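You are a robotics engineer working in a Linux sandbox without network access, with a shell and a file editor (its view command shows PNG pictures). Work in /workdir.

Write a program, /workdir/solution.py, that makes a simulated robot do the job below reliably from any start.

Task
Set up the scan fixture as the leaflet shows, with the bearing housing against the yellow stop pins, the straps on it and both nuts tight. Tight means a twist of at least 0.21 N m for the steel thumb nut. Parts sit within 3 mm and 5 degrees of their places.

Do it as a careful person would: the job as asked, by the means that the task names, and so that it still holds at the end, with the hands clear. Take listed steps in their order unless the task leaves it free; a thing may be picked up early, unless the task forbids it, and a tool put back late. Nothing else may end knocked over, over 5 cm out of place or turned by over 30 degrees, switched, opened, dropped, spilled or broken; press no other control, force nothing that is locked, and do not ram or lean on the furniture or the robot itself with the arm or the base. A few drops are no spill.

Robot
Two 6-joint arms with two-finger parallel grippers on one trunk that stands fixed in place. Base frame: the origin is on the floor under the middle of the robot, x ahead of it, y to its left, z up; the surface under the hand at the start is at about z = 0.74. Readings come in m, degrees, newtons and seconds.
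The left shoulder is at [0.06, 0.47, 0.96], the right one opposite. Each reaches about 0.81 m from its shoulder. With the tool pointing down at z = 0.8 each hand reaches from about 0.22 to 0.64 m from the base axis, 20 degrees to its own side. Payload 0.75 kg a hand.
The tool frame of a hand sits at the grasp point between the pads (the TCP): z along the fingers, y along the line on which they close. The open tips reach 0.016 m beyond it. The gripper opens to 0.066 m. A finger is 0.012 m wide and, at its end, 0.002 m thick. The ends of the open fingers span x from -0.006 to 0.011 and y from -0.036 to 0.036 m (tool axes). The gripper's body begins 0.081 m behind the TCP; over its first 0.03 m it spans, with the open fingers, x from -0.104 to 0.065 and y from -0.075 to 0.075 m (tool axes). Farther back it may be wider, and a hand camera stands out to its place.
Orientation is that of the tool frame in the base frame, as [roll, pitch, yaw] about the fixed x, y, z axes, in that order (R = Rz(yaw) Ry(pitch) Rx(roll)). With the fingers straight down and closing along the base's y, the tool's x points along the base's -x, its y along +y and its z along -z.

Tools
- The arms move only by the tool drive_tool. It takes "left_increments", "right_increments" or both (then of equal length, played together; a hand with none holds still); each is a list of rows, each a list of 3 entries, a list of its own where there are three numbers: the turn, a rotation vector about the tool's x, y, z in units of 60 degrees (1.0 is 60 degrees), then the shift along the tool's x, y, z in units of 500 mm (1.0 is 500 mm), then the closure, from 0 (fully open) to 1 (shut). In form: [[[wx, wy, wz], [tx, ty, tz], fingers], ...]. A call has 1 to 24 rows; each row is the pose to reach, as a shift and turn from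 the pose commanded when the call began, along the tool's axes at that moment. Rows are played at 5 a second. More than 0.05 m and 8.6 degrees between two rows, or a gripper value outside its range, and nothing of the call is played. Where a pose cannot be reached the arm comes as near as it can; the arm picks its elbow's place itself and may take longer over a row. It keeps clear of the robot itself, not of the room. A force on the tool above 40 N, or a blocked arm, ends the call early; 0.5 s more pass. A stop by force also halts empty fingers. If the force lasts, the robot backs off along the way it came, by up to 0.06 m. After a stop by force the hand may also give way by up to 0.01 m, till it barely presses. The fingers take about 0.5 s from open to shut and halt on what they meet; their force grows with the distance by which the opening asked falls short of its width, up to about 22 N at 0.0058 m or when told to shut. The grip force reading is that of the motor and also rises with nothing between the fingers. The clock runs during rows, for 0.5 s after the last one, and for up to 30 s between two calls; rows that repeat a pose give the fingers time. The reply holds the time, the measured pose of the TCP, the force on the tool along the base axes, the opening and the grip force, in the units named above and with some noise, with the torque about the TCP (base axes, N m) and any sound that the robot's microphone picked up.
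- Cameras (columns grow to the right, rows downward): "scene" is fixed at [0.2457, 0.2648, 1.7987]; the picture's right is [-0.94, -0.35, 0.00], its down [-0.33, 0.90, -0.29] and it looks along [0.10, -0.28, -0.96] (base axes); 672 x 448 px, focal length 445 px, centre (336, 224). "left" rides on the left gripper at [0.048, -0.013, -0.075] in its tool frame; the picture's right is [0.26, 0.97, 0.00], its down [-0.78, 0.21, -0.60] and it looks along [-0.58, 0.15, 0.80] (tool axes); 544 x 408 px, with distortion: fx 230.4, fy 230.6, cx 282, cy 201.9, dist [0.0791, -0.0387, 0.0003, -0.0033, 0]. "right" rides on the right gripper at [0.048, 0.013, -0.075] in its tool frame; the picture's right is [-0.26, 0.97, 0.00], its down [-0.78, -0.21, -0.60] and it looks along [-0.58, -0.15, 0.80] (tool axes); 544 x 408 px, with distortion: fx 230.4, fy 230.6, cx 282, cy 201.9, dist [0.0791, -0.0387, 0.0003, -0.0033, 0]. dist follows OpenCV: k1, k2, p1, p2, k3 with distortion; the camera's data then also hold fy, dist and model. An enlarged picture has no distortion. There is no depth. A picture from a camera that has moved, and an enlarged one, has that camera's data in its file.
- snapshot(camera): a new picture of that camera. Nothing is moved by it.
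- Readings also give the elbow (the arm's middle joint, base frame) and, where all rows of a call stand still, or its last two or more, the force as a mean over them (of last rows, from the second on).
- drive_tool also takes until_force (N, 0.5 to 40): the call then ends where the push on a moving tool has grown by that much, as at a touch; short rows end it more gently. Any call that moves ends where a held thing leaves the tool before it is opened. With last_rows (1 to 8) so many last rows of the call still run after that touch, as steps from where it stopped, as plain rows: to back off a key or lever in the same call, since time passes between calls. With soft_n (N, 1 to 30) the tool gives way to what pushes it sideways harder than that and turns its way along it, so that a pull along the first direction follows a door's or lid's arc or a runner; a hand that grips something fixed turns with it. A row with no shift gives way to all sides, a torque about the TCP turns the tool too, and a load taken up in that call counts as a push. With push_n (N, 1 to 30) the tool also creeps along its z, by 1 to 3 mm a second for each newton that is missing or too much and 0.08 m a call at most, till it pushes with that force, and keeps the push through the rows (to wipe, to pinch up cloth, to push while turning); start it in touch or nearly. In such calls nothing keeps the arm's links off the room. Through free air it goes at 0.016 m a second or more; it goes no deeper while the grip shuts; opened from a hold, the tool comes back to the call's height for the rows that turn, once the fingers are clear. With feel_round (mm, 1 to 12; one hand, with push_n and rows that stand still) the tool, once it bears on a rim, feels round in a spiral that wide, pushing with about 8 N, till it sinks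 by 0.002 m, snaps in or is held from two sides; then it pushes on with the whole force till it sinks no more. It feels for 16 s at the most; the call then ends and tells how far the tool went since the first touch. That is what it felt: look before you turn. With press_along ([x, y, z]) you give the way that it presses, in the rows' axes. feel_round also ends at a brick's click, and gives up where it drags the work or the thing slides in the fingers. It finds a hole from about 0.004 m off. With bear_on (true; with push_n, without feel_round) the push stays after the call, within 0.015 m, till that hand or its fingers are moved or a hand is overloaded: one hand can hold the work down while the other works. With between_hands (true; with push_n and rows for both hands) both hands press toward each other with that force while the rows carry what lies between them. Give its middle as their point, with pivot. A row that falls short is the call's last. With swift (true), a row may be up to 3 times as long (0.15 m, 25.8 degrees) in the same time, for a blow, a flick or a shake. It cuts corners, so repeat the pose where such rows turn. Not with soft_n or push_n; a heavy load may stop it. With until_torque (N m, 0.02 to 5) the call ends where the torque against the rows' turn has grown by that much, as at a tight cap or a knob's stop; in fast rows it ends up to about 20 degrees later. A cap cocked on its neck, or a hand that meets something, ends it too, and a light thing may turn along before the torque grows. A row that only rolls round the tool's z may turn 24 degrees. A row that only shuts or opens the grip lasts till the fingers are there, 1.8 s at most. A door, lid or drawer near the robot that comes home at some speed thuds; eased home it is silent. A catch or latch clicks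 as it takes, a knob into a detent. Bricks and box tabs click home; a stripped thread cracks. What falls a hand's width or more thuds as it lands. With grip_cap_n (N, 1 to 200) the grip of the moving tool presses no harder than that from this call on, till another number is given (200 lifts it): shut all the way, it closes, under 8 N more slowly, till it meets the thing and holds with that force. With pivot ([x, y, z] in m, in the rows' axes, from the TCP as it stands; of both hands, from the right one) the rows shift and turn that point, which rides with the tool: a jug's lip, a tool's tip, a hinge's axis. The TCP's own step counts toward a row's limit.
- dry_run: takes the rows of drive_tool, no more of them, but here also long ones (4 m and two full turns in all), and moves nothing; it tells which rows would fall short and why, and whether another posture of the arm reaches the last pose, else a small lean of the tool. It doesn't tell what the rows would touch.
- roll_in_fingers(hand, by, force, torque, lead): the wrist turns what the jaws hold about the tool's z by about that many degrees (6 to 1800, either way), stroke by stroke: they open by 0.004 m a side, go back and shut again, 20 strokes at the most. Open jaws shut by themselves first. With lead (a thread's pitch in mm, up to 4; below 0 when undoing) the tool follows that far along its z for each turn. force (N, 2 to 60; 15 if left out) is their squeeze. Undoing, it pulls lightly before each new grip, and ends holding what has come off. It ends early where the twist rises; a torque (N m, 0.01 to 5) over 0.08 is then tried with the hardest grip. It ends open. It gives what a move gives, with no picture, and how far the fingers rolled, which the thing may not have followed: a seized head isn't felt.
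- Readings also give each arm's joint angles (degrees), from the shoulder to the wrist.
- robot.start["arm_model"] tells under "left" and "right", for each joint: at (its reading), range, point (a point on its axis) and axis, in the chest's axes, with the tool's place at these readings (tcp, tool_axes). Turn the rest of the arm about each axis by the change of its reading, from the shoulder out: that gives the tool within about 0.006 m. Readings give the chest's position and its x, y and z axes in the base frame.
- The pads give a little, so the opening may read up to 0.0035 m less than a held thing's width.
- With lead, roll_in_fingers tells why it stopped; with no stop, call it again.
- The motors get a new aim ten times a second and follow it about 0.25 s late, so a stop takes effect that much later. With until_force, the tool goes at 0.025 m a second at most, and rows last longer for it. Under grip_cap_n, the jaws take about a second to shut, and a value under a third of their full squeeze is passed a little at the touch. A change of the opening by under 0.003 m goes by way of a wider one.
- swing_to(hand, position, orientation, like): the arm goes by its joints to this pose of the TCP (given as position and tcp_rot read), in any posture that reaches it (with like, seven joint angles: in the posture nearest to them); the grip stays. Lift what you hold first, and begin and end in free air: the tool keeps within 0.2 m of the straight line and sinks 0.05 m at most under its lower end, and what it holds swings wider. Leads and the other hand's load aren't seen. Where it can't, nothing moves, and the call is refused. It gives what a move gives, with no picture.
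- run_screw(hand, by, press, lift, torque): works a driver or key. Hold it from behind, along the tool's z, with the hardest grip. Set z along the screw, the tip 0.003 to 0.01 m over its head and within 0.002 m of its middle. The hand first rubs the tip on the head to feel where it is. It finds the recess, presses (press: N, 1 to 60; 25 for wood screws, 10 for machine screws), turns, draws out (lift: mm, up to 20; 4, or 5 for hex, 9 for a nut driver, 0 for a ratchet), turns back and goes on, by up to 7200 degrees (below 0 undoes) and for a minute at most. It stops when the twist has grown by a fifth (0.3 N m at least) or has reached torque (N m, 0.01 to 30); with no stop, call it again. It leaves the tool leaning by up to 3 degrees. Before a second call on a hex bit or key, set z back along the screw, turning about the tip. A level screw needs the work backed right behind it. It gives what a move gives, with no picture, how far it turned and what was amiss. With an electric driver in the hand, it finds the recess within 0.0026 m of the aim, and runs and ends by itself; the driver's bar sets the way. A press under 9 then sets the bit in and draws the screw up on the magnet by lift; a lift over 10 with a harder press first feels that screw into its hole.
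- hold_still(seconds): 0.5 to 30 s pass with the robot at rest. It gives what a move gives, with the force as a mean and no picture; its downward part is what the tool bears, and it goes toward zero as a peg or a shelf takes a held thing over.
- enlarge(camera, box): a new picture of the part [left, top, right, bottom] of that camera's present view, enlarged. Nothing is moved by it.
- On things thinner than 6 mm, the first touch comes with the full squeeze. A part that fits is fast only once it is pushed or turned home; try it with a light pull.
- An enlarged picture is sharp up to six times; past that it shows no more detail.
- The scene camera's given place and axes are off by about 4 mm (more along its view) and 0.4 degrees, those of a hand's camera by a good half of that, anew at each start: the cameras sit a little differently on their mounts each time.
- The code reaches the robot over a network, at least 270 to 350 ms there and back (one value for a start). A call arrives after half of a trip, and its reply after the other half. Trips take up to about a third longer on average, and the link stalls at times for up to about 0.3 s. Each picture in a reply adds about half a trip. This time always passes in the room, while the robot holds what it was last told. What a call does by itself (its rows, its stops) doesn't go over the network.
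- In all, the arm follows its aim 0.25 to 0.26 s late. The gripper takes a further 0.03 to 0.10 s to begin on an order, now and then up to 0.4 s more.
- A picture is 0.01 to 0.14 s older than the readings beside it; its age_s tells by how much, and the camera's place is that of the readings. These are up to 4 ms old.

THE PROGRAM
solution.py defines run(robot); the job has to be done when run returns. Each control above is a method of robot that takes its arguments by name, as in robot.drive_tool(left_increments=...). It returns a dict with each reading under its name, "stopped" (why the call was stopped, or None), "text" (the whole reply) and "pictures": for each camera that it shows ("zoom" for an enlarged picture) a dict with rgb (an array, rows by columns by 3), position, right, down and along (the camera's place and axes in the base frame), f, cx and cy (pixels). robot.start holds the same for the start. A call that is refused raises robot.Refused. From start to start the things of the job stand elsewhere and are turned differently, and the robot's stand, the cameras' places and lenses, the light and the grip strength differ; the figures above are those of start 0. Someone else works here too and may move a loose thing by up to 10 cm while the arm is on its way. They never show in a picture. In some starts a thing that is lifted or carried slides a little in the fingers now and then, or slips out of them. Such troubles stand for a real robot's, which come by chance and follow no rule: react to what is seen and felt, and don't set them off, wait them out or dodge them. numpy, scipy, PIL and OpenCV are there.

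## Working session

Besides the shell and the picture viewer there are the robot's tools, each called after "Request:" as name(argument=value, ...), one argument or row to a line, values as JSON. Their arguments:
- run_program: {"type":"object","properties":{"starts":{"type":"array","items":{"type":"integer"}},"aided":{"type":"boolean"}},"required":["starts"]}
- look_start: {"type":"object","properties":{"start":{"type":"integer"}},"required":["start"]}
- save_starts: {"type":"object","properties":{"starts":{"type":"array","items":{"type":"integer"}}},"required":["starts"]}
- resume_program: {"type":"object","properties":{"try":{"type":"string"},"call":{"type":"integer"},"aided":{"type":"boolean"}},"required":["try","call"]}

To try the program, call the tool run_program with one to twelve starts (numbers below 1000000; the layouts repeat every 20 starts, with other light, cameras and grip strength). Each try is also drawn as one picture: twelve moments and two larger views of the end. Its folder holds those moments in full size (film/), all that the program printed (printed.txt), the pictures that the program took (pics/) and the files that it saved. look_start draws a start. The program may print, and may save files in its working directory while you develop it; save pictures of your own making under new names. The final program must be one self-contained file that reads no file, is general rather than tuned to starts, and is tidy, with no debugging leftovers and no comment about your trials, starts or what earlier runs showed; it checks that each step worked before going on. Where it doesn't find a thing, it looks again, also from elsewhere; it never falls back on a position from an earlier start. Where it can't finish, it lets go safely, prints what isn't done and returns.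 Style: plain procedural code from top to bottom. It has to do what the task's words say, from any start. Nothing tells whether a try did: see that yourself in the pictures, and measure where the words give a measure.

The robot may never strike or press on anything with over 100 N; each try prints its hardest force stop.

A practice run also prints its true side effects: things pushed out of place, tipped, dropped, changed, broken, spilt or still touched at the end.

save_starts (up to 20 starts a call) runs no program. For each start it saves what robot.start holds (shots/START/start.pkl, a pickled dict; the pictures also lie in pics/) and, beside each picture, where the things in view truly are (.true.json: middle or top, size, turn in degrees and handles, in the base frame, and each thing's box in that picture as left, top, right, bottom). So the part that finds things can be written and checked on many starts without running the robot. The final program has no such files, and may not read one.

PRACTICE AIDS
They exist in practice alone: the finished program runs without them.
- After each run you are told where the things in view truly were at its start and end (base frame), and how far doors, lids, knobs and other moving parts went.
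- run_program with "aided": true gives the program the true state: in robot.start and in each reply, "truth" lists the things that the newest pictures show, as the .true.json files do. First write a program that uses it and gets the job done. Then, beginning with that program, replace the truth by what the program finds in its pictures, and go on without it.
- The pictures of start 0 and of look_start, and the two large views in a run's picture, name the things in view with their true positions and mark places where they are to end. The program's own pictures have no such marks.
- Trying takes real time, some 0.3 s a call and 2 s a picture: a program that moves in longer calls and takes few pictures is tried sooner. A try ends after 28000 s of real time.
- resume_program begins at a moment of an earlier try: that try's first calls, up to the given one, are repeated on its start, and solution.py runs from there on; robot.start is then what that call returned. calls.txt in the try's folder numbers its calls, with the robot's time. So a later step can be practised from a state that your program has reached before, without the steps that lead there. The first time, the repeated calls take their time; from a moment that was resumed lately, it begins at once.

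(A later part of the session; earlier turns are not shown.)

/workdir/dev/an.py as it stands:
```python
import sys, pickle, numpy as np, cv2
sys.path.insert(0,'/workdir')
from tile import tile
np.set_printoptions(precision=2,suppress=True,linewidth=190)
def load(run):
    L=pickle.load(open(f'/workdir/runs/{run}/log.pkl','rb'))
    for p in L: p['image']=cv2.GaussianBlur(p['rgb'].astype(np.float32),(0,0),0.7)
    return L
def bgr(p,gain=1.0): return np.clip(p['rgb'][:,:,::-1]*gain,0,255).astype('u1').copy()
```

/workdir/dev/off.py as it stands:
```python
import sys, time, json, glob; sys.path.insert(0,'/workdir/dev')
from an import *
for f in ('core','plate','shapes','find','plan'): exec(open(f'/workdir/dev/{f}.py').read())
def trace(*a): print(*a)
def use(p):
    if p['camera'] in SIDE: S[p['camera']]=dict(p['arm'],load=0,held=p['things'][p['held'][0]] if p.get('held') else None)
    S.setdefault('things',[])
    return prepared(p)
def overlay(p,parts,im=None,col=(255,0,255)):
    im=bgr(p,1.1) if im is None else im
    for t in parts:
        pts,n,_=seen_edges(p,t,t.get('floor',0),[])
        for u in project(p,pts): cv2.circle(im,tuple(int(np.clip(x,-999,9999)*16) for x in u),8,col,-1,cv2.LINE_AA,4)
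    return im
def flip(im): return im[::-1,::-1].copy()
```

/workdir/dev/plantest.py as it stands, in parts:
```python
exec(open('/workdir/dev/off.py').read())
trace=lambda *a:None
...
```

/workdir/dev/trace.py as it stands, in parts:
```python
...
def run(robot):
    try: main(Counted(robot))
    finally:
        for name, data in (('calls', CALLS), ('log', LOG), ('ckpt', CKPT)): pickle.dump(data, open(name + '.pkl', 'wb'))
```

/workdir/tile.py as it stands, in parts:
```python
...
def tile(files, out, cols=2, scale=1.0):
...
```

Request:
run_program(
  starts=[0,2,4,7,10,11,13,14],
  aided=true,
)

```text
start 0: the program crashed; ended at 864 s after 422 calls; force stops 0; side effects: none; picture: runs/012_start0/film.png
truly, at the start (base frame, m): red standoff middle [0.439, 0.291, 0.769], turned -114.0 degrees; rest button middle [0.393, 0.311, 0.762], turned -114.0 degrees; yellow stop pin middle [0.441, -0.216, 0.781], turned -106.0 degrees; red standoff middle [0.42, 0.247, 0.769], turned -114.0 degrees; rest button middle [0.374, 0.267, 0.762], turned -114.0 degrees; yellow stop pin middle [0.427, -0.262, 0.781], turned -106.0 degrees; red standoff middle [0.401, 0.203, 0.769], turned -114.0 degrees; rest button middle [0.355, 0.223, 0.762], turned -114.0 degrees; yellow stop pin middle [0.414, -0.308, 0.781], turned -106.0 degrees; white target post middle [0.393, -0.202, 0.774], turned -106.0 degrees; white target post middle [0.379, -0.248, 0.774], turned -106.0 degrees; white target post middle [0.366, -0.294, 0.774], turned -106.0 degrees; white target post middle [0.352, -0.341, 0.774], turned -106.0 degrees; bearing housing middle [0.596, 0.294, 0.76], turned -69.0 degrees; clamp sleeve middle [0.542, -0.215, 0.762], turned -106.0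 degrees; green clamp strap middle [0.617, -0.207, 0.745], turned -98.0 degrees
truly, at the end (base frame, m): red standoff middle [0.518, 0.04, 0.763], turned -101.0 degrees; yellow stop pin middle [0.64, -0.039, 0.777], turned -133.0 degrees; yellow stop pin middle [0.598, 0.08, 0.776], turned -74.0 degrees; yellow stop pin middle [0.641, 0.04, 0.777], turned -80.0 degrees; white target post middle [0.393, -0.202, 0.774], turned -106.0 degrees; white target post middle [0.379, -0.248, 0.774], turned -106.0 degrees; white target post middle [0.366, -0.294, 0.774], turned -106.0 degrees; white target post middle [0.352, -0.341, 0.774], turned -106.0 degrees; bearing housing middle [0.562, -0.003, 0.814], turned -91.0 degrees; clamp sleeve middle [0.518, -0.1, 0.778], turned -95.0 degrees; green clamp strap middle [0.518, 0.081, 0.805], turned -90.0 degrees; clamp sleeve middle [0.518, 0.101, 0.778], turned -85.0 degrees; green clamp strap middle [0.518, -0.082, 0.805], turned 90.0 degrees; steel thumb nut middle [0.519, -0.37, 0.748], turned -91.0 degrees; steel thumb nut middle [0.518, 0.1, 0.825], turned 41.0 degrees; short peg block middle [0.397, 0.257, 0.75], turned -113.0 degrees
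Traceback (most recent call last):
  File "solution.py", line 1385, in run
    try: main(Counted(robot))
         ~~~~^^^^^^^^^^^^^^^^
  File "solution.py", line 1400, in main
    try: fit(kind, seat)
         ~~~^^^^^^^^^^^^
  File "solution.py", line 1348, in fit
    set_down(hand, end, lean, put_heading)
    ~~~~~~~~^^^^^^^^^^^^^^^^^^^^^^^^^^^^^^
  File "solution.py", line 1276, in set_down
    return tighten(hand, end)
  File "solution.py", line 1310, in tighten
    roll_to(hand, -clockwise * 2.6)
    ~~~~~~~^^^^^^^^^^^^^^^^^^^^^^^^
  File "solution.py", line 1293, in roll_to
    return send(hand, [np.r_[S[hand]['aim'][:5], angle]], **options)
  File "solution.py", line 187, in send
    reply = S['robot'].drive_tool(**{hand + '_increments': rows}, **options)
  File "solution.py", line 1374, in call
    return getattr(self.robot, name)(**k)
           ~~~~~~~~~~~~~~~~~~~~~~~~~^^^^^
Refused: row 1 steps farther than a row can; nothing moved

start 2: the program crashed; ended at 791 s after 386 calls; force stops 0; side effects: none; picture: runs/012_start2/film.png
truly, at the start (base frame, m): red standoff middle [0.408, 0.238, 0.769], turned -105.0 degrees; rest button middle [0.36, 0.251, 0.762], turned -105.0 degrees; yellow stop pin middle [0.395, -0.198, 0.781], turned -72.0 degrees; red standoff middle [0.396, 0.192, 0.769], turned -105.0 degrees; rest button middle [0.348, 0.205, 0.762], turned -105.0 degrees; yellow stop pin middle [0.41, -0.244, 0.781], turned -72.0 degrees; red standoff middle [0.384, 0.146, 0.769], turned -105.0 degrees; rest button middle [0.335, 0.158, 0.762], turned -105.0 degrees; yellow stop pin middle [0.426, -0.289, 0.781], turned -72.0 degrees; white target post middle [0.348, -0.214, 0.774], turned -72.0 degrees; white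 target post middle [0.363, -0.26, 0.774], turned -72.0 degrees; white target post middle [0.378, -0.305, 0.774], turned -72.0 degrees; white target post middle [0.393, -0.351, 0.774], turned -72.0 degrees; bearing housing middle [0.628, 0.325, 0.76], turned -101.0 degrees; clamp sleeve middle [0.615, -0.2, 0.762], turned -89.0 degrees; green clamp strap middle [0.545, -0.215, 0.745], turned -122.0 degrees
truly, at the end (base frame, m): red standoff middle [0.518, 0.04, 0.763], turned -84.0 degrees; yellow stop pin middle [0.64, -0.04, 0.777], turned -44.0 degrees; yellow stop pin middle [0.64, 0.04, 0.777], turned -57.0 degrees; yellow stop pin middle [0.598, 0.082, 0.777], turned -36.0 degrees; white target post middle [0.348, -0.214, 0.774], turned -72.0 degrees; white target post middle [0.363, -0.26, 0.774], turned -72.0 degrees; white target post middle [0.378, -0.305, 0.774], turned -72.0 degrees; white target post middle [0.393, -0.351, 0.774], turned -72.0 degrees; bearing housing middle [0.561, 0.005, 0.814], turned -90.0 degrees; clamp sleeve middle [0.518, -0.1, 0.778], turned -76.0 degrees; green clamp strap middle [0.518, 0.081, 0.807], turned -90.0 degrees; clamp sleeve middle [0.518, 0.1, 0.778], turned -50.0 degrees; green clamp strap middle [0.518, -0.081, 0.805], turned 90.0 degrees; steel thumb nut middle [0.71, -0.29, 0.748], turned -104.0 degrees; steel thumb nut middle [0.518, 0.1, 0.825], turned 96.0 degrees; short peg block middle [0.372, 0.198, 0.75], turned -105.0 degrees
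Traceback (most recent call last):
  File "solution.py", line 1385, in run
    try: main(Counted(robot))
         ~~~~^^^^^^^^^^^^^^^^
  File "solution.py", line 1400, in main
    try: fit(kind, seat)
         ~~~^^^^^^^^^^^^
  File "solution.py", line 1348, in fit
    set_down(hand, end, lean, put_heading)
    ~~~~~~~~^^^^^^^^^^^^^^^^^^^^^^^^^^^^^^
  File "solution.py", line 1276, in set_down
    return tighten(hand, end)
  File "solution.py", line 1310, in tighten
    roll_to(hand, -clockwise * 2.6)
    ~~~~~~~^^^^^^^^^^^^^^^^^^^^^^^^
  File "solution.py", line 1293, in roll_to
    return send(hand, [np.r_[S[hand]['aim'][:5], angle]], **options)
  File "solution.py", line 187, in send
    reply = S['robot'].drive_tool(**{hand + '_increments': rows}, **options)
  File "solution.py", line 1374, in call
    return getattr(self.robot, name)(**k)
           ~~~~~~~~~~~~~~~~~~~~~~~~~^^^^^
Refused: row 1 steps farther than a row can; nothing moved

start 4: the program crashed; ended at 860 s after 438 calls; force stops 0; side effects: none; picture: runs/012_start4/film.png
truly, at the start (base frame, m): red standoff middle [0.422, 0.164, 0.769], turned -127.0 degrees; rest button middle [0.382, 0.194, 0.762], turned -127.0 degrees; yellow stop pin middle [0.397, -0.162, 0.781], turned -80.0 degrees; red standoff middle [0.393, 0.126, 0.769], turned -127.0 degrees; rest button middle [0.353, 0.156, 0.762], turned -127.0 degrees; yellow stop pin middle [0.406, -0.21, 0.781], turned -80.0 degrees; red standoff middle [0.364, 0.087, 0.769], turned -127.0 degrees; rest button middle [0.324, 0.117, 0.762], turned -127.0 degrees; yellow stop pin middle [0.414, -0.257, 0.781], turned -80.0 degrees; white target post middle [0.348, -0.171, 0.774], turned -80.0 degrees; white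 target post middle [0.356, -0.218, 0.774], turned -80.0 degrees; white target post middle [0.365, -0.266, 0.774], turned -80.0 degrees; white target post middle [0.373, -0.313, 0.774], turned -80.0 degrees; bearing housing middle [0.568, 0.259, 0.76], turned -96.0 degrees; clamp sleeve middle [0.585, -0.205, 0.762], turned -87.0 degrees; green clamp strap middle [0.654, -0.208, 0.745], turned -96.0 degrees
truly, at the end (base frame, m): red standoff middle [0.518, 0.04, 0.763], turned -100.0 degrees; yellow stop pin middle [0.64, 0.04, 0.777], turned -56.0 degrees; yellow stop pin middle [0.64, -0.039, 0.777], turned -54.0 degrees; yellow stop pin middle [0.599, 0.082, 0.777], turned -51.0 degrees; white target post middle [0.348, -0.171, 0.774], turned -80.0 degrees; white target post middle [0.356, -0.218, 0.774], turned -80.0 degrees; white target post middle [0.365, -0.266, 0.774], turned -80.0 degrees; white target post middle [0.373, -0.313, 0.774], turned -80.0 degrees; bearing housing middle [0.562, 0.004, 0.814], turned -90.0 degrees; clamp sleeve middle [0.518, 0.1, 0.778], turned -40.0 degrees; green clamp strap middle [0.519, -0.081, 0.805], turned 90.0 degrees; clamp sleeve middle [0.519, -0.1, 0.778], turned -105.0 degrees; green clamp strap middle [0.519, 0.081, 0.806], turned -90.0 degrees; steel thumb nut middle [0.518, 0.1, 0.825], turned 38.0 degrees; steel thumb nut middle [0.692, -0.388, 0.748], turned -87.0 degrees; short peg block middle [0.373, 0.141, 0.75], turned -127.0 degrees
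Traceback (most recent call last):
  File "solution.py", line 1385, in run
    try: main(Counted(robot))
         ~~~~^^^^^^^^^^^^^^^^
  File "solution.py", line 1400, in main
    try: fit(kind, seat)
         ~~~^^^^^^^^^^^^
  File "solution.py", line 1348, in fit
    set_down(hand, end, lean, put_heading)
    ~~~~~~~~^^^^^^^^^^^^^^^^^^^^^^^^^^^^^^
  File "solution.py", line 1276, in set_down
    return tighten(hand, end)
  File "solution.py", line 1310, in tighten
    roll_to(hand, -clockwise * 2.6)
    ~~~~~~~^^^^^^^^^^^^^^^^^^^^^^^^
  File "solution.py", line 1293, in roll_to
    return send(hand, [np.r_[S[hand]['aim'][:5], angle]], **options)
  File "solution.py", line 187, in send
    reply = S['robot'].drive_tool(**{hand + '_increments': rows}, **options)
  File "solution.py", line 1374, in call
    return getattr(self.robot, name)(**k)
           ~~~~~~~~~~~~~~~~~~~~~~~~~^^^^^
Refused: row 1 steps farther than a row can; nothing moved

start 7: the program crashed; ended at 871 s after 426 calls; force stops 0; side effects: none; picture: runs/012_start7/film.png
truly, at the start (base frame, m): red standoff middle [0.437, 0.284, 0.769], turned -86.0 degrees; rest button middle [0.387, 0.28, 0.762], turned -86.0 degrees; yellow stop pin middle [0.428, -0.171, 0.781], turned -120.0 degrees; red standoff middle [0.44, 0.236, 0.769], turned -86.0 degrees; rest button middle [0.39, 0.233, 0.762], turned -86.0 degrees; yellow stop pin middle [0.404, -0.213, 0.781], turned -120.0 degrees; red standoff middle [0.443, 0.188, 0.769], turned -86.0 degrees; rest button middle [0.393, 0.185, 0.762], turned -86.0 degrees; yellow stop pin middle [0.38, -0.255, 0.781], turned -120.0 degrees; white target post middle [0.385, -0.147, 0.774], turned -120.0 degrees; white target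 post middle [0.361, -0.188, 0.774], turned -120.0 degrees; white target post middle [0.337, -0.23, 0.774], turned -120.0 degrees; white target post middle [0.313, -0.272, 0.774], turned -120.0 degrees; bearing housing middle [0.622, 0.288, 0.76], turned -103.0 degrees; clamp sleeve middle [0.585, -0.221, 0.762], turned -61.0 degrees; green clamp strap middle [0.651, -0.234, 0.745], turned -117.0 degrees
truly, at the end (base frame, m): yellow stop pin middle [0.598, 0.08, 0.777], turned -95.0 degrees; red standoff middle [0.518, 0.04, 0.763], turned -72.0 degrees; yellow stop pin middle [0.641, -0.039, 0.777], turned -144.0 degrees; yellow stop pin middle [0.64, 0.04, 0.777], turned -105.0 degrees; white target post middle [0.385, -0.147, 0.774], turned -120.0 degrees; white target post middle [0.361, -0.188, 0.774], turned -120.0 degrees; white target post middle [0.337, -0.23, 0.774], turned -120.0 degrees; white target post middle [0.313, -0.272, 0.774], turned -120.0 degrees; bearing housing middle [0.562, 0.0, 0.814], turned -89.0 degrees; clamp sleeve middle [0.518, -0.1, 0.778], turned -47.0 degrees; green clamp strap middle [0.519, 0.081, 0.805], turned -90.0 degrees; clamp sleeve middle [0.519, 0.1, 0.778], turned -58.0 degrees; green clamp strap middle [0.247, 0.046, 0.745], turned -61.0 degrees; steel thumb nut middle [0.496, -0.327, 0.748], turned -70.0 degrees; steel thumb nut middle [0.518, 0.1, 0.825], turned 5.0 degrees; short peg block middle [0.415, 0.234, 0.75], turned -86.0 degrees
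Traceback (most recent call last):
  File "solution.py", line 1385, in run
    try: main(Counted(robot))
         ~~~~^^^^^^^^^^^^^^^^
  File "solution.py", line 1400, in main
    try: fit(kind, seat)
         ~~~^^^^^^^^^^^^
  File "solution.py", line 1348, in fit
    set_down(hand, end, lean, put_heading)
    ~~~~~~~~^^^^^^^^^^^^^^^^^^^^^^^^^^^^^^
  File "solution.py", line 1276, in set_down
    return tighten(hand, end)
  File "solution.py", line 1310, in tighten
    roll_to(hand, -clockwise * 2.6)
    ~~~~~~~^^^^^^^^^^^^^^^^^^^^^^^^
  File "solution.py", line 1293, in roll_to
    return send(hand, [np.r_[S[hand]['aim'][:5], angle]], **options)
  File "solution.py", line 187, in send
    reply = S['robot'].drive_tool(**{hand + '_increments': rows}, **options)
  File "solution.py", line 1374, in call
    return getattr(self.robot, name)(**k)
           ~~~~~~~~~~~~~~~~~~~~~~~~~^^^^^
Refused: row 1 steps farther than a row can; nothing moved

start 10: the program crashed; ended at 829 s after 420 calls; force stops 0; side effects: none; picture: runs/012_start10/film.png
truly, at the start (base frame, m): red standoff middle [0.493, 0.307, 0.769], turned -92.0 degrees; rest button middle [0.443, 0.309, 0.762], turned -92.0 degrees; yellow stop pin middle [0.416, -0.175, 0.781], turned -106.0 degrees; red standoff middle [0.491, 0.259, 0.769], turned -92.0 degrees; rest button middle [0.441, 0.261, 0.762], turned -92.0 degrees; yellow stop pin middle [0.403, -0.221, 0.781], turned -106.0 degrees; red standoff middle [0.489, 0.211, 0.769], turned -92.0 degrees; rest button middle [0.439, 0.213, 0.762], turned -92.0 degrees; yellow stop pin middle [0.39, -0.267, 0.781], turned -106.0 degrees; white target post middle [0.368, -0.161, 0.774], turned -106.0 degrees; white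 target post middle [0.355, -0.207, 0.774], turned -106.0 degrees; white target post middle [0.342, -0.254, 0.774], turned -106.0 degrees; white target post middle [0.328, -0.3, 0.774], turned -106.0 degrees; bearing housing middle [0.637, 0.282, 0.76], turned -86.0 degrees; clamp sleeve middle [0.609, -0.214, 0.762], turned -92.0 degrees; green clamp strap middle [0.68, -0.217, 0.745], turned -105.0 degrees
truly, at the end (base frame, m): red standoff middle [0.518, 0.04, 0.763], turned -85.0 degrees; yellow stop pin middle [0.598, 0.08, 0.777], turned -95.0 degrees; yellow stop pin middle [0.64, -0.04, 0.777], turned -135.0 degrees; yellow stop pin middle [0.64, 0.041, 0.777], turned -80.0 degrees; white target post middle [0.368, -0.161, 0.774], turned -106.0 degrees; white target post middle [0.355, -0.208, 0.774], turned -106.0 degrees; white target post middle [0.342, -0.254, 0.774], turned -106.0 degrees; white target post middle [0.328, -0.3, 0.774], turned -106.0 degrees; bearing housing middle [0.562, 0.001, 0.814], turned -91.0 degrees; clamp sleeve middle [0.518, -0.1, 0.778], turned -79.0 degrees; green clamp strap middle [0.516, 0.081, 0.805], turned -92.0 degrees; clamp sleeve middle [0.518, 0.1, 0.778], turned -50.0 degrees; green clamp strap middle [0.516, -0.082, 0.805], turned 96.0 degrees; steel thumb nut middle [0.518, 0.1, 0.825], turned 39.0 degrees; steel thumb nut middle [0.604, -0.325, 0.748], turned -99.0 degrees; short peg block middle [0.466, 0.26, 0.75], turned -93.0 degrees
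Traceback (most recent call last):
  File "solution.py", line 1385, in run
    try: main(Counted(robot))
         ~~~~^^^^^^^^^^^^^^^^
  File "solution.py", line 1400, in main
    try: fit(kind, seat)
         ~~~^^^^^^^^^^^^
  File "solution.py", line 1348, in fit
    set_down(hand, end, lean, put_heading)
    ~~~~~~~~^^^^^^^^^^^^^^^^^^^^^^^^^^^^^^
  File "solution.py", line 1276, in set_down
    return tighten(hand, end)
  File "solution.py", line 1310, in tighten
    roll_to(hand, -clockwise * 2.6)
    ~~~~~~~^^^^^^^^^^^^^^^^^^^^^^^^
  File "solution.py", line 1293, in roll_to
    return send(hand, [np.r_[S[hand]['aim'][:5], angle]], **options)
  File "solution.py", line 187, in send
    reply = S['robot'].drive_tool(**{hand + '_increments': rows}, **options)
  File "solution.py", line 1374, in call
    return getattr(self.robot, name)(**k)
           ~~~~~~~~~~~~~~~~~~~~~~~~~^^^^^
Refused: row 1 steps farther than a row can; nothing moved

start 11: the program crashed; ended at 821 s after 422 calls; force stops 0; side effects: none; picture: runs/012_start11/film.png
truly, at the start (base frame, m): red standoff middle [0.469, 0.328, 0.769], turned -92.0 degrees; rest button middle [0.419, 0.33, 0.762], turned -92.0 degrees; yellow stop pin middle [0.402, -0.082, 0.781], turned -79.0 degrees; red standoff middle [0.468, 0.28, 0.769], turned -92.0 degrees; rest button middle [0.418, 0.282, 0.762], turned -92.0 degrees; yellow stop pin middle [0.411, -0.129, 0.781], turned -79.0 degrees; red standoff middle [0.466, 0.232, 0.769], turned -92.0 degrees; rest button middle [0.416, 0.234, 0.762], turned -92.0 degrees; yellow stop pin middle [0.42, -0.177, 0.781], turned -79.0 degrees; white target post middle [0.353, -0.092, 0.774], turned -79.0 degrees; white target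 post middle [0.362, -0.139, 0.774], turned -79.0 degrees; white target post middle [0.371, -0.186, 0.774], turned -79.0 degrees; white target post middle [0.381, -0.233, 0.774], turned -79.0 degrees; bearing housing middle [0.614, 0.302, 0.76], turned -81.0 degrees; clamp sleeve middle [0.553, -0.173, 0.762], turned -94.0 degrees; green clamp strap middle [0.684, -0.227, 0.745], turned -102.0 degrees
truly, at the end (base frame, m): rest button middle [0.422, 0.329, 0.762], turned -119.0 degrees; yellow stop pin middle [0.639, 0.04, 0.777], turned -47.0 degrees; red standoff middle [0.518, 0.04, 0.763], turned -80.0 degrees; yellow stop pin middle [0.599, 0.082, 0.777], turned -56.0 degrees; yellow stop pin middle [0.638, -0.04, 0.776], turned -51.0 degrees; white target post middle [0.353, -0.092, 0.774], turned -79.0 degrees; white target post middle [0.362, -0.139, 0.774], turned -79.0 degrees; white target post middle [0.371, -0.186, 0.774], turned -79.0 degrees; white target post middle [0.381, -0.233, 0.774], turned -79.0 degrees; bearing housing middle [0.562, 0.004, 0.808], turned -91.0 degrees; clamp sleeve middle [0.518, 0.1, 0.778], turned -72.0 degrees; green clamp strap middle [0.517, 0.081, 0.807], turned -92.0 degrees; clamp sleeve middle [0.518, -0.1, 0.778], turned -82.0 degrees; green clamp strap middle [0.518, -0.081, 0.806], turned 90.0 degrees; steel thumb nut middle [0.518, 0.1, 0.826], turned -4.0 degrees; steel thumb nut middle [0.625, -0.409, 0.748], turned -58.0 degrees
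Traceback (most recent call last):
  File "solution.py", line 1385, in run
    try: main(Counted(robot))
         ~~~~^^^^^^^^^^^^^^^^
  File "solution.py", line 1400, in main
    try: fit(kind, seat)
         ~~~^^^^^^^^^^^^
  File "solution.py", line 1348, in fit
    set_down(hand, end, lean, put_heading)
    ~~~~~~~~^^^^^^^^^^^^^^^^^^^^^^^^^^^^^^
  File "solution.py", line 1276, in set_down
    return tighten(hand, end)
  File "solution.py", line 1310, in tighten
    roll_to(hand, -clockwise * 2.6)
    ~~~~~~~^^^^^^^^^^^^^^^^^^^^^^^^
  File "solution.py", line 1293, in roll_to
    return send(hand, [np.r_[S[hand]['aim'][:5], angle]], **options)
  File "solution.py", line 187, in send
    reply = S['robot'].drive_tool(**{hand + '_increments': rows}, **options)
  File "solution.py", line 1374, in call
    return getattr(self.robot, name)(**k)
           ~~~~~~~~~~~~~~~~~~~~~~~~~^^^^^
Refused: row 1 steps farther than a row can; nothing moved

start 13: the program crashed; ended at 1329 s after 648 calls; force stops 0; side effects: none; picture: runs/012_start13/film.png
truly, at the start (base frame, m): red standoff middle [0.421, 0.321, 0.769], turned -68.0 degrees; rest button middle [0.374, 0.303, 0.762], turned -68.0 degrees; yellow stop pin middle [0.4, -0.146, 0.781], turned -80.0 degrees; red standoff middle [0.439, 0.277, 0.769], turned -68.0 degrees; rest button middle [0.392, 0.258, 0.762], turned -68.0 degrees; yellow stop pin middle [0.409, -0.193, 0.781], turned -80.0 degrees; red standoff middle [0.456, 0.232, 0.769], turned -68.0 degrees; rest button middle [0.41, 0.214, 0.762], turned -68.0 degrees; yellow stop pin middle [0.417, -0.241, 0.781], turned -80.0 degrees; white target post middle [0.351, -0.155, 0.774], turned -80.0 degrees; white target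 post middle [0.359, -0.202, 0.774], turned -80.0 degrees; white target post middle [0.368, -0.249, 0.774], turned -80.0 degrees; white target post middle [0.376, -0.296, 0.774], turned -80.0 degrees; bearing housing middle [0.601, 0.274, 0.76], turned -66.0 degrees; clamp sleeve middle [0.559, -0.191, 0.762], turned -64.0 degrees; green clamp strap middle [0.658, -0.22, 0.745], turned -96.0 degrees
truly, at the end (base frame, m): yellow stop pin middle [0.639, 0.04, 0.777], turned -56.0 degrees; yellow stop pin middle [0.598, 0.083, 0.777], turned -57.0 degrees; red standoff middle [0.518, 0.04, 0.763], turned -50.0 degrees; yellow stop pin middle [0.48, -0.058, 0.764], turned -46.0 degrees; white target post middle [0.351, -0.155, 0.774], turned -80.0 degrees; white target post middle [0.359, -0.202, 0.774], turned -80.0 degrees; white target post middle [0.368, -0.249, 0.774], turned -80.0 degrees; white target post middle [0.376, -0.297, 0.774], turned -80.0 degrees; bearing housing middle [0.56, 0.005, 0.814], turned -90.0 degrees; clamp sleeve middle [0.518, 0.1, 0.778], turned -21.0 degrees; green clamp strap middle [0.519, -0.08, 0.805], turned 90.0 degrees; clamp sleeve middle [0.518, -0.1, 0.778], turned -92.0 degrees; green clamp strap middle [0.519, 0.081, 0.807], turned -90.0 degrees; steel thumb nut middle [0.547, -0.308, 0.748], turned -121.0 degrees; steel thumb nut middle [0.518, 0.1, 0.825], turned 57.0 degrees; short peg block middle [0.415, 0.268, 0.75], turned -69.0 degrees
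Traceback (most recent call last):
  File "solution.py", line 1385, in run
    try: main(Counted(robot))
         ~~~~^^^^^^^^^^^^^^^^
  File "solution.py", line 1400, in main
    try: fit(kind, seat)
         ~~~^^^^^^^^^^^^
  File "solution.py", line 1348, in fit
    set_down(hand, end, lean, put_heading)
    ~~~~~~~~^^^^^^^^^^^^^^^^^^^^^^^^^^^^^^
  File "solution.py", line 1276, in set_down
    return tighten(hand, end)
  File "solution.py", line 1310, in tighten
    roll_to(hand, -clockwise * 2.6)
    ~~~~~~~^^^^^^^^^^^^^^^^^^^^^^^^
  File "solution.py", line 1293, in roll_to
    return send(hand, [np.r_[S[hand]['aim'][:5], angle]], **options)
  File "solution.py", line 187, in send
    reply = S['robot'].drive_tool(**{hand + '_increments': rows}, **options)
  File "solution.py", line 1374, in call
    return getattr(self.robot, name)(**k)
           ~~~~~~~~~~~~~~~~~~~~~~~~~^^^^^
Refused: row 1 steps farther than a row can; nothing moved

start 14: the program crashed; ended at 962 s after 447 calls; force stops 0; side effects: none; picture: runs/012_start14/film.png
truly, at the start (base frame, m): red standoff middle [0.477, 0.333, 0.769], turned -80.0 degrees; rest button middle [0.427, 0.324, 0.762], turned -80.0 degrees; yellow stop pin middle [0.373, -0.198, 0.781], turned -64.0 degrees; red standoff middle [0.485, 0.286, 0.769], turned -80.0 degrees; rest button middle [0.436, 0.277, 0.762], turned -80.0 degrees; yellow stop pin middle [0.394, -0.241, 0.781], turned -64.0 degrees; red standoff middle [0.493, 0.239, 0.769], turned -80.0 degrees; rest button middle [0.444, 0.23, 0.762], turned -80.0 degrees; yellow stop pin middle [0.415, -0.285, 0.781], turned -64.0 degrees; white target post middle [0.328, -0.22, 0.774], turned -64.0 degrees; white target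 post middle [0.349, -0.263, 0.774], turned -64.0 degrees; white target post middle [0.37, -0.306, 0.774], turned -64.0 degrees; white target post middle [0.391, -0.349, 0.774], turned -64.0 degrees; bearing housing middle [0.633, 0.305, 0.76], turned -96.0 degrees; clamp sleeve middle [0.584, -0.214, 0.762], turned -76.0 degrees; green clamp strap middle [0.669, -0.202, 0.745], turned -99.0 degrees
truly, at the end (base frame, m): rest button middle [0.428, 0.324, 0.762], turned -80.0 degrees; yellow stop pin middle [0.639, 0.04, 0.777], turned -47.0 degrees; red standoff middle [0.518, 0.04, 0.763], turned -69.0 degrees; yellow stop pin middle [0.64, -0.039, 0.777], turned -123.0 degrees; yellow stop pin middle [0.598, 0.08, 0.776], turned -29.0 degrees; white target post middle [0.328, -0.22, 0.774], turned -64.0 degrees; white target post middle [0.349, -0.263, 0.774], turned -64.0 degrees; white target post middle [0.37, -0.306, 0.774], turned -64.0 degrees; white target post middle [0.391, -0.349, 0.774], turned -64.0 degrees; bearing housing middle [0.56, -0.002, 0.812], turned -89.0 degrees; clamp sleeve middle [0.518, -0.1, 0.778], turned -64.0 degrees; green clamp strap middle [0.518, -0.081, 0.804], turned 89.0 degrees; clamp sleeve middle [0.518, 0.099, 0.778], turned -71.0 degrees; green clamp strap middle [0.516, 0.081, 0.809], turned -93.0 degrees; steel thumb nut middle [0.726, -0.302, 0.748], turned -69.0 degrees; steel thumb nut middle [0.518, 0.1, 0.825], turned 73.0 degrees
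Traceback (most recent call last):
  File "solution.py", line 1385, in run
    try: main(Counted(robot))
         ~~~~^^^^^^^^^^^^^^^^
  File "solution.py", line 1400, in main
    try: fit(kind, seat)
         ~~~^^^^^^^^^^^^
  File "solution.py", line 1348, in fit
    set_down(hand, end, lean, put_heading)
    ~~~~~~~~^^^^^^^^^^^^^^^^^^^^^^^^^^^^^^
  File "solution.py", line 1276, in set_down
    return tighten(hand, end)
  File "solution.py", line 1310, in tighten
    roll_to(hand, -clockwise * 2.6)
    ~~~~~~~^^^^^^^^^^^^^^^^^^^^^^^^
  File "solution.py", line 1293, in roll_to
    return send(hand, [np.r_[S[hand]['aim'][:5], angle]], **options)
  File "solution.py", line 187, in send
    reply = S['robot'].drive_tool(**{hand + '_increments': rows}, **options)
  File "solution.py", line 1374, in call
    return getattr(self.robot, name)(**k)
           ~~~~~~~~~~~~~~~~~~~~~~~~~^^^^^
Refused: row 1 steps farther than a row can; nothing moved
```

```bash
cd /workdir; for s in 0 2 4 7 10 11 13 14; do echo "--- $s"; grep -E "TROUBLE|not there|stopped|SOUND|  at " runs/012_start$s/trace.txt | cut -c1-150; done; for s in 0 2 4 13; do echo "--- $s"; sed -n '/take .* housing/,/checkpoint/p' runs/012_start$s/trace.txt | grep -v miss; done
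```

```text
--- 0
--- 2
--- 4
--- 7
 777.6 stopped right stopped in row 9 (right hand): the held thing left the tool; the commanded pose is now the measured one
 777.6 TROUBLE the strap slipped out of the fingers
 777.6   at [ 0.32 -0.01  0.85]
--- 10
--- 11
 276.3 stopped left stopped in row 3 (left hand): the held thing left the tool; the commanded pose is now the measured one
 276.3 TROUBLE the button slipped out of the fingers
 276.3   at [0.43 0.33 0.77]
--- 13
 487.9 not there pin
 808.3 TROUBLE no pin can be found and reached
1006.5 not there strap
--- 14
 304.3 stopped left stopped in row 1 (left hand): the held thing left the tool; the commanded pose is now the measured one
 361.1 TROUBLE the button could not be set
--- 0
 602.5 take left housing lean 30 moved [-0.61 -0.01  0.31] 0.68
 608.8    shut 45.8 [ 0.39  0.46 -0.45]
 610.6    lifted [-0.38  0.43 -0.65] [2.8, 0.1, -6.4]
 615.1    over [-5.76 -3.42 12.07] [6.7, -6.0, -2.9]
 615.1    in hand [-1.75  0.35  0.57] [0.03 0.79 1.62] 0.57
 615.1    in hand [-3.43  0.19  1.22] [-0.1   1.16  1.49] 0.66
 624.0    pressed [ 2.23 -1.24  2.59] [0.5, 0.3, 4.7]
 625.8    pressed [ 1.74 -0.71  2.65] [-7.0, 6.6, 6.8]
 628.6    pushed [ 0.84 -7.24  2.51] -0.2046072794049753 [-15.8, 10.6, 0.0]
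 632.0    pushed [ 2.8  -1.52  2.38] -0.16276810026788086 [16.0, -15.0, -4.5]
 636.1    sits [ 3.69 -3.55  1.19] [ 0.05  0.17 -1.29] 0.77
 636.1 == checkpoint 12 (12, 'strap') call 317
--- 2
 571.2 take left housing lean 30 moved [ 0.49 -0.57  0.06] 0.76
 576.1    shut 45.5 [ 0.7   0.25 -1.07]
 578.0    lifted [-0.04  0.37 -1.88] [3.6, -1.2, -6.8]
 582.6    over [-3.74 -2.32  9.77] [-2.4, 1.6, -3.9]
 582.6    in hand [0.08 0.49 0.69] [-0.08  0.3  -0.16] 0.73
 589.1    pressed [ 0.93 -0.94  1.56] [-5.6, 5.7, 4.7]
 590.9    pressed [ 0.71 -0.56  1.59] [-6.0, 7.2, 5.2]
 593.9    pushed [ 1.43 -5.77  1.94] -0.4235129641377164 [-10.7, 9.2, -0.2]
 597.1    pushed [3.65 3.78 1.92] 0.19383096629109128 [7.2, -7.0, -7.2]
 601.1    sits [3.   4.15 0.91] [-0.03  0.14 -0.26] 0.75
 601.1 == checkpoint 12 (12, 'strap') call 295
--- 4
 615.9 take left housing lean 30 moved [ 0.58 -1.47  0.38] 0.67
 622.2    shut 45.5 [0.55 0.01 0.86]
 623.8    lifted [-0.24  0.64 -2.67] [5.8, -1.4, -7.0]
 628.0    over [-4.23 -1.57  9.21] [-1.2, 0.1, -4.7]
 628.0    in hand [-0.39  0.13  0.35] [-0.07  0.38 -0.02] 0.62
 628.0    in hand [-0.39  0.12  0.35] [-0.06  0.38 -0.03] 0.63
 628.0    in hand [-2.75 -0.75  1.43] [-0.07  0.84 -5.18] 0.44
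 633.0    pressed [1.44 0.41 0.83] [-4.5, 4.5, 5.7]
 635.6    pushed [ 0.71 -5.    0.92] 0.3949979649907243 [-13.6, 11.2, 0.1]
 638.6    pushed [4.3  3.58 0.97] 0.34147537277516543 [5.0, -5.9, -6.3]
 642.8    sits [3.09 2.84 0.73] [-0.98  1.13  1.2 ] 0.56
 642.8 == checkpoint 12 (12, 'strap') call 337
--- 13
 922.5 take left housing lean 27 moved [ 0.49 -0.43  0.48] 0.67
 929.1    shut 45.699999999999996 [ 0.47 -0.74  1.46]
 930.8    lifted [-0.11  0.36 -2.75] [-2.7, 1.4, -6.3]
 935.2    over [-3.88  0.25 16.21] [-1.2, -0.1, -5.8]
 935.2    in hand [1.24 0.39 0.51] [-0.15 -0.03 -0.23] 0.61
 935.2    in hand [1.27 0.4  0.5 ] [-0.15 -0.03 -0.23] 0.62
 935.2    in hand [1.26 0.39 0.51] [-0.14 -0.02 -0.23] 0.65
 944.9    pressed [ 1.1  -1.43  1.14] [8.0, -7.4, 8.1]
 947.8    pushed [ 0.01 -6.44  1.42] -0.18095087347517239 [-0.7, 0.2, 1.1]
 951.1    pushed [2.28 3.58 1.42] 0.09121816510646169 [3.9, -5.0, -5.8]
 955.3    sits [1.87 3.13 0.48] [-1.17  0.49  5.67] 0.56
 955.3 == checkpoint 12 (12, 'strap') call 475
```

```bash
cd /workdir && awk '$1>440 && $1<530' runs/012_start13/trace.txt | grep -v miss| cut -c1-130; echo; awk '$1>990 && $1<1200' runs/012_start13/trace.txt | grep -E "take|found|not"; echo; awk '$1>258 && $1<362' runs/012_start14/trace.txt | grep -v miss | cut -c1-130; echo;  awk '$1>262 && $1<300' runs/012_start11/trace.txt | cut -c1-130; ls -l --time-style=full-iso runs/012_start*/film.png | cut -c30-
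```

```text
 443.7    fed [-3.75 -5.41  4.16] [5.1, 5.7, 11.9]
 452.9    fed [-3.89 -4.42  3.59] [5.4, 4.0, 11.9]
 454.7    in hand [-1.38 -0.7   0.66] [-0.03  1.91  0.  ] 0.72
 463.8    fed [-0.27  0.12 -0.35] [7.7, 6.6, 7.6]
 471.2    fed [-2.43 -4.   -4.76] [0.8, 1.7, 6.2]
 473.5    pressed [-1.42 -2.43 -0.26] [-0.2, -0.9, 6.8]
 477.9    sits [ 1.06 -3.19 -1.75] [-0.65 -1.8   0.  ] 0.29
 487.9 not there pin
 496.6 take right pin lean 6 moved [ 0.51 -0.41  0.09] 0.9
 502.6    shut 14.3 [ 0.02  0.74 -0.37]
 504.9    lifted [-1.77 -1.58 -1.37] [-1.0, -1.7, -2.7]
 509.2    over [-1.92  0.38 15.06] [-8.2, -6.9, -0.5]
 509.2 plate right [ 0.25  1.35  0.31 -0.4   0.16 -0.18]
 509.2    in hand [-0.43 -0.67  0.59] [-0.01 -0.11  0.  ] 0.94
 517.8    fed [-0.09  0.57 -3.37] [3.2, 1.7, 3.0]
 520.0    pressed [-0.24  0.06  0.73] [-3.1, -3.2, 7.4]
 524.4    sits [-0.61 -0.06  2.15] [ 0.11 -0.28 -0.  ] 0.91

1006.5 not there strap
1021.9 take right strap lean 21 moved [-0.04  0.21 -0.1 ] 0.68
1059.2 take left strap lean 6 moved [-0.06  0.38  0.02] 0.88
1146.0 found pin [464.47 -76.42 761.  ] 0.51
1158.4 found strap [429.62  51.01 739.97] 0.76
1184.5 take left strap lean 18 moved [ 0.23 -0.19  0.12] 0.86

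 260.4 take left button lean 30 moved [ 0.61 -0.6  -0.02] 0.95
 265.1    shut 0.2 [1.07 0.61 4.18]
 272.7 take left button lean 30 moved [ 0.98 -0.62 -0.02] 0.96
 277.3    shut 0.0 [0.55 1.02 4.17]
 284.8 take left button lean 30 moved [-1.65 -0.41 -0.03] 0.95
 291.4    shut 0.1 [1.66 2.14 3.5 ]
 299.3 take left button lean 30 moved [ 0.35  0.25 -0.03] 0.98
 304.3 stopped left stopped in row 1 (left hand): the held thing left the tool; the commanded pose is now the measured one
 304.3    shut 0.1 [1.15 1.68 3.66]
 314.0 take left button lean 30 moved [ 1.59 -0.31  0.01] 0.94
 318.7    shut 0.0 [3.38 1.31 6.51]
 326.1 take left button lean 30 moved [-1.73  1.6  -0.02] 0.95
 330.7    shut 0.0 [0.84 1.27 3.04]
 338.1 take left button lean 30 moved [ 1.79 -1.55 -0.01] 0.98
 344.5    shut 0.2 [0.57 0.32 4.47]
 351.9 take left button lean 30 moved [-0.86 -0.35 -0.02] 0.98
 356.6    shut 0.0 [1.29 2.01 3.58]
 361.1 TROUBLE the button could not be set
 361.1 == checkpoint 5 (5, 'button') call 179

 262.5    miss [-0.23  0.6   0.19]
 263.7    shut 9.700000000000001 [0.11 0.83 2.03]
 270.6 take left button lean 39 moved [ 0.56 -0.56  0.02] 0.94
 273.7    miss [0.19 0.39 0.23]
 274.9    shut 11.799999999999999 [0.25 0.53 1.15]
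 276.3 stopped left stopped in row 3 (left hand): the held thing left the tool; the commanded pose is now the measured one
 276.3 TROUBLE the button slipped out of the fingers
 276.3   at [0.43 0.33 0.77]
 276.3 == checkpoint 4 (3, 'button', 'dropped') call 152
 286.5 == checkpoint 5 (4, 'button') call 162
 293.1 take left button lean 30 moved [ 1.5 -1.1 -0. ] 0.96
 296.1    miss [-0.13  0.2  -0.66]
 297.6    shut 0.0 [0.72 0.6  3.63]
808 1970-01-01 00:00:00.000000000 +0000 runs/012_start0/film.png
278 1970-01-01 00:00:00.000000000 +0000 runs/012_start10/film.png
540 1970-01-01 00:00:00.000000000 +0000 runs/012_start11/film.png
107 1970-01-01 00:00:00.000000000 +0000 runs/012_start13/film.png
913 1970-01-01 00:00:00.000000000 +0000 runs/012_start14/film.png
337 1970-01-01 00:00:00.000000000 +0000 runs/012_start2/film.png
287 1970-01-01 00:00:00.000000000 +0000 runs/012_start4/film.png
097 1970-01-01 00:00:00.000000000 +0000 runs/012_start7/film.png
```

```bash
cd /workdir && awk '$1>405 && $1<480' runs/012_start13/trace.txt | cut -c1-130; awk '$1>258 && $1<278' runs/012_start14/trace.txt | cut -c1-130; grep -h -A3 "take left button" runs/012_start*/trace.txt | grep -E "take|shut" | cut -c1-75 | awk '/take/{l=$6} /shut/{printf "%s:%.1f/%s ", l,$3,$NF}'; cat > /tmp/v1.py <<'E'
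exec(open('/workdir/dev/off.py').read())
ims=[]
def show(run,ts):
    L=load(run)
    for p in L:
        if any(abs(p['t']-t)<0.3 for t in ts) and p['f']>300 and p['camera']!='scene':
            im=flip(bgr(p,1.1)); cv2.putText(im,run[4:]+' %.0f'%p['t'],(5,20),0,0.7,(0,255,255),2); ims.append(im)
show('012_start13',[454.7,477.9,487.9,1006.5])
show('012_start14',[260.4,272.7])
show('012_start11',[270.6,293.1])
L=load('012_start7')
for p in [p for p in L if p['tag']=='drop'][2:4]: ims.append(flip(bgr(p,1.1)))
tile(ims,'/tmp/a.png',4,0.7)
E
python /tmp/v1.py
```

```text
 408.5    miss [1.7  0.52 4.61]
 410.1    miss [ 1.29 -0.37  4.23]
 415.2    fed [4.27 3.08 6.92] [-1.6, -2.4, 11.8]
 416.9    miss [3.01 1.96 6.02]
 418.7    miss [-1.32  0.81 -1.54]
 423.1    fed [1.17 1.7  7.08] [4.0, 4.3, 3.2]
 424.7    in hand [ 0.24 -0.67 -1.41] [-0.02 -2.24  0.  ] 0.72
 426.6    miss [-6.86 -5.75  0.6 ]
 428.4    miss [-6.2  -5.87  1.64]
 434.1    fed [-4.26 -4.66  4.89] [-5.0, -4.1, 11.6]
 436.0    miss [-6.33 -5.79  1.13]
 437.8    miss [-7.02 -7.4   1.28]
 443.7    fed [-3.75 -5.41  4.16] [5.1, 5.7, 11.9]
 445.6    miss [-5.14 -7.44  0.75]
 447.4    miss [-5.54 -7.66  0.55]
 452.9    fed [-3.89 -4.42  3.59] [5.4, 4.0, 11.9]
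 454.7    in hand [-1.38 -0.7   0.66] [-0.03  1.91  0.  ] 0.72
 457.3    miss [-2.6  -3.86 -1.11]
 458.9    miss [-4.07 -4.6  -1.03]
 463.8    fed [-0.27  0.12 -0.35] [7.7, 6.6, 7.6]
 465.4    miss [-3.   -2.18 -4.11]
 467.1    miss [-2.82 -1.36  1.08]
 471.2    fed [-2.43 -4.   -4.76] [0.8, 1.7, 6.2]
 473.5    pressed [-1.42 -2.43 -0.26] [-0.2, -0.9, 6.8]
 477.9    sits [ 1.06 -3.19 -1.75] [-0.65 -1.8   0.  ] 0.29
 260.4 take left button lean 30 moved [ 0.61 -0.6  -0.02] 0.95
 263.8    miss [-0.85 -1.15  1.  ]
 265.1    shut 0.2 [1.07 0.61 4.18]
 272.7 take left button lean 30 moved [ 0.98 -0.62 -0.02] 0.96
 276.0    miss [ 0.7  -0.58 -0.16]
 277.3    shut 0.0 [0.55 1.02 4.17]
39:14.5/0.52] 30:14.8/0.49] 15:14.3/] 39:14.6/0.14] 30:14.6/] 15:14.5/0.27] 39:9.7/2.03] 39:11.8/1.15] 30:0.0/3.63] 30:14.7/-0.22] 15:0.0/4.04] 15:0.0/4.63] 15:14.7/-0.41] 39:14.4/-0.85] 15:14.5/-0.31] 39:14.5/-1.18] 30:0.2/4.18] 30:0.0/4.17] 30:0.1/] 30:0.1/3.66] 30:0.0/6.51] 30:0.0/3.04] 30:0.2/4.47] 30:0.0/3.58] 15:0.0/4.25] 15:14.5/-0.02] 30:14.1/0.77] 15:14.4/0.86] 15:14.1/] 30:14.8/0.88] 15:14.6/0.77] 
```

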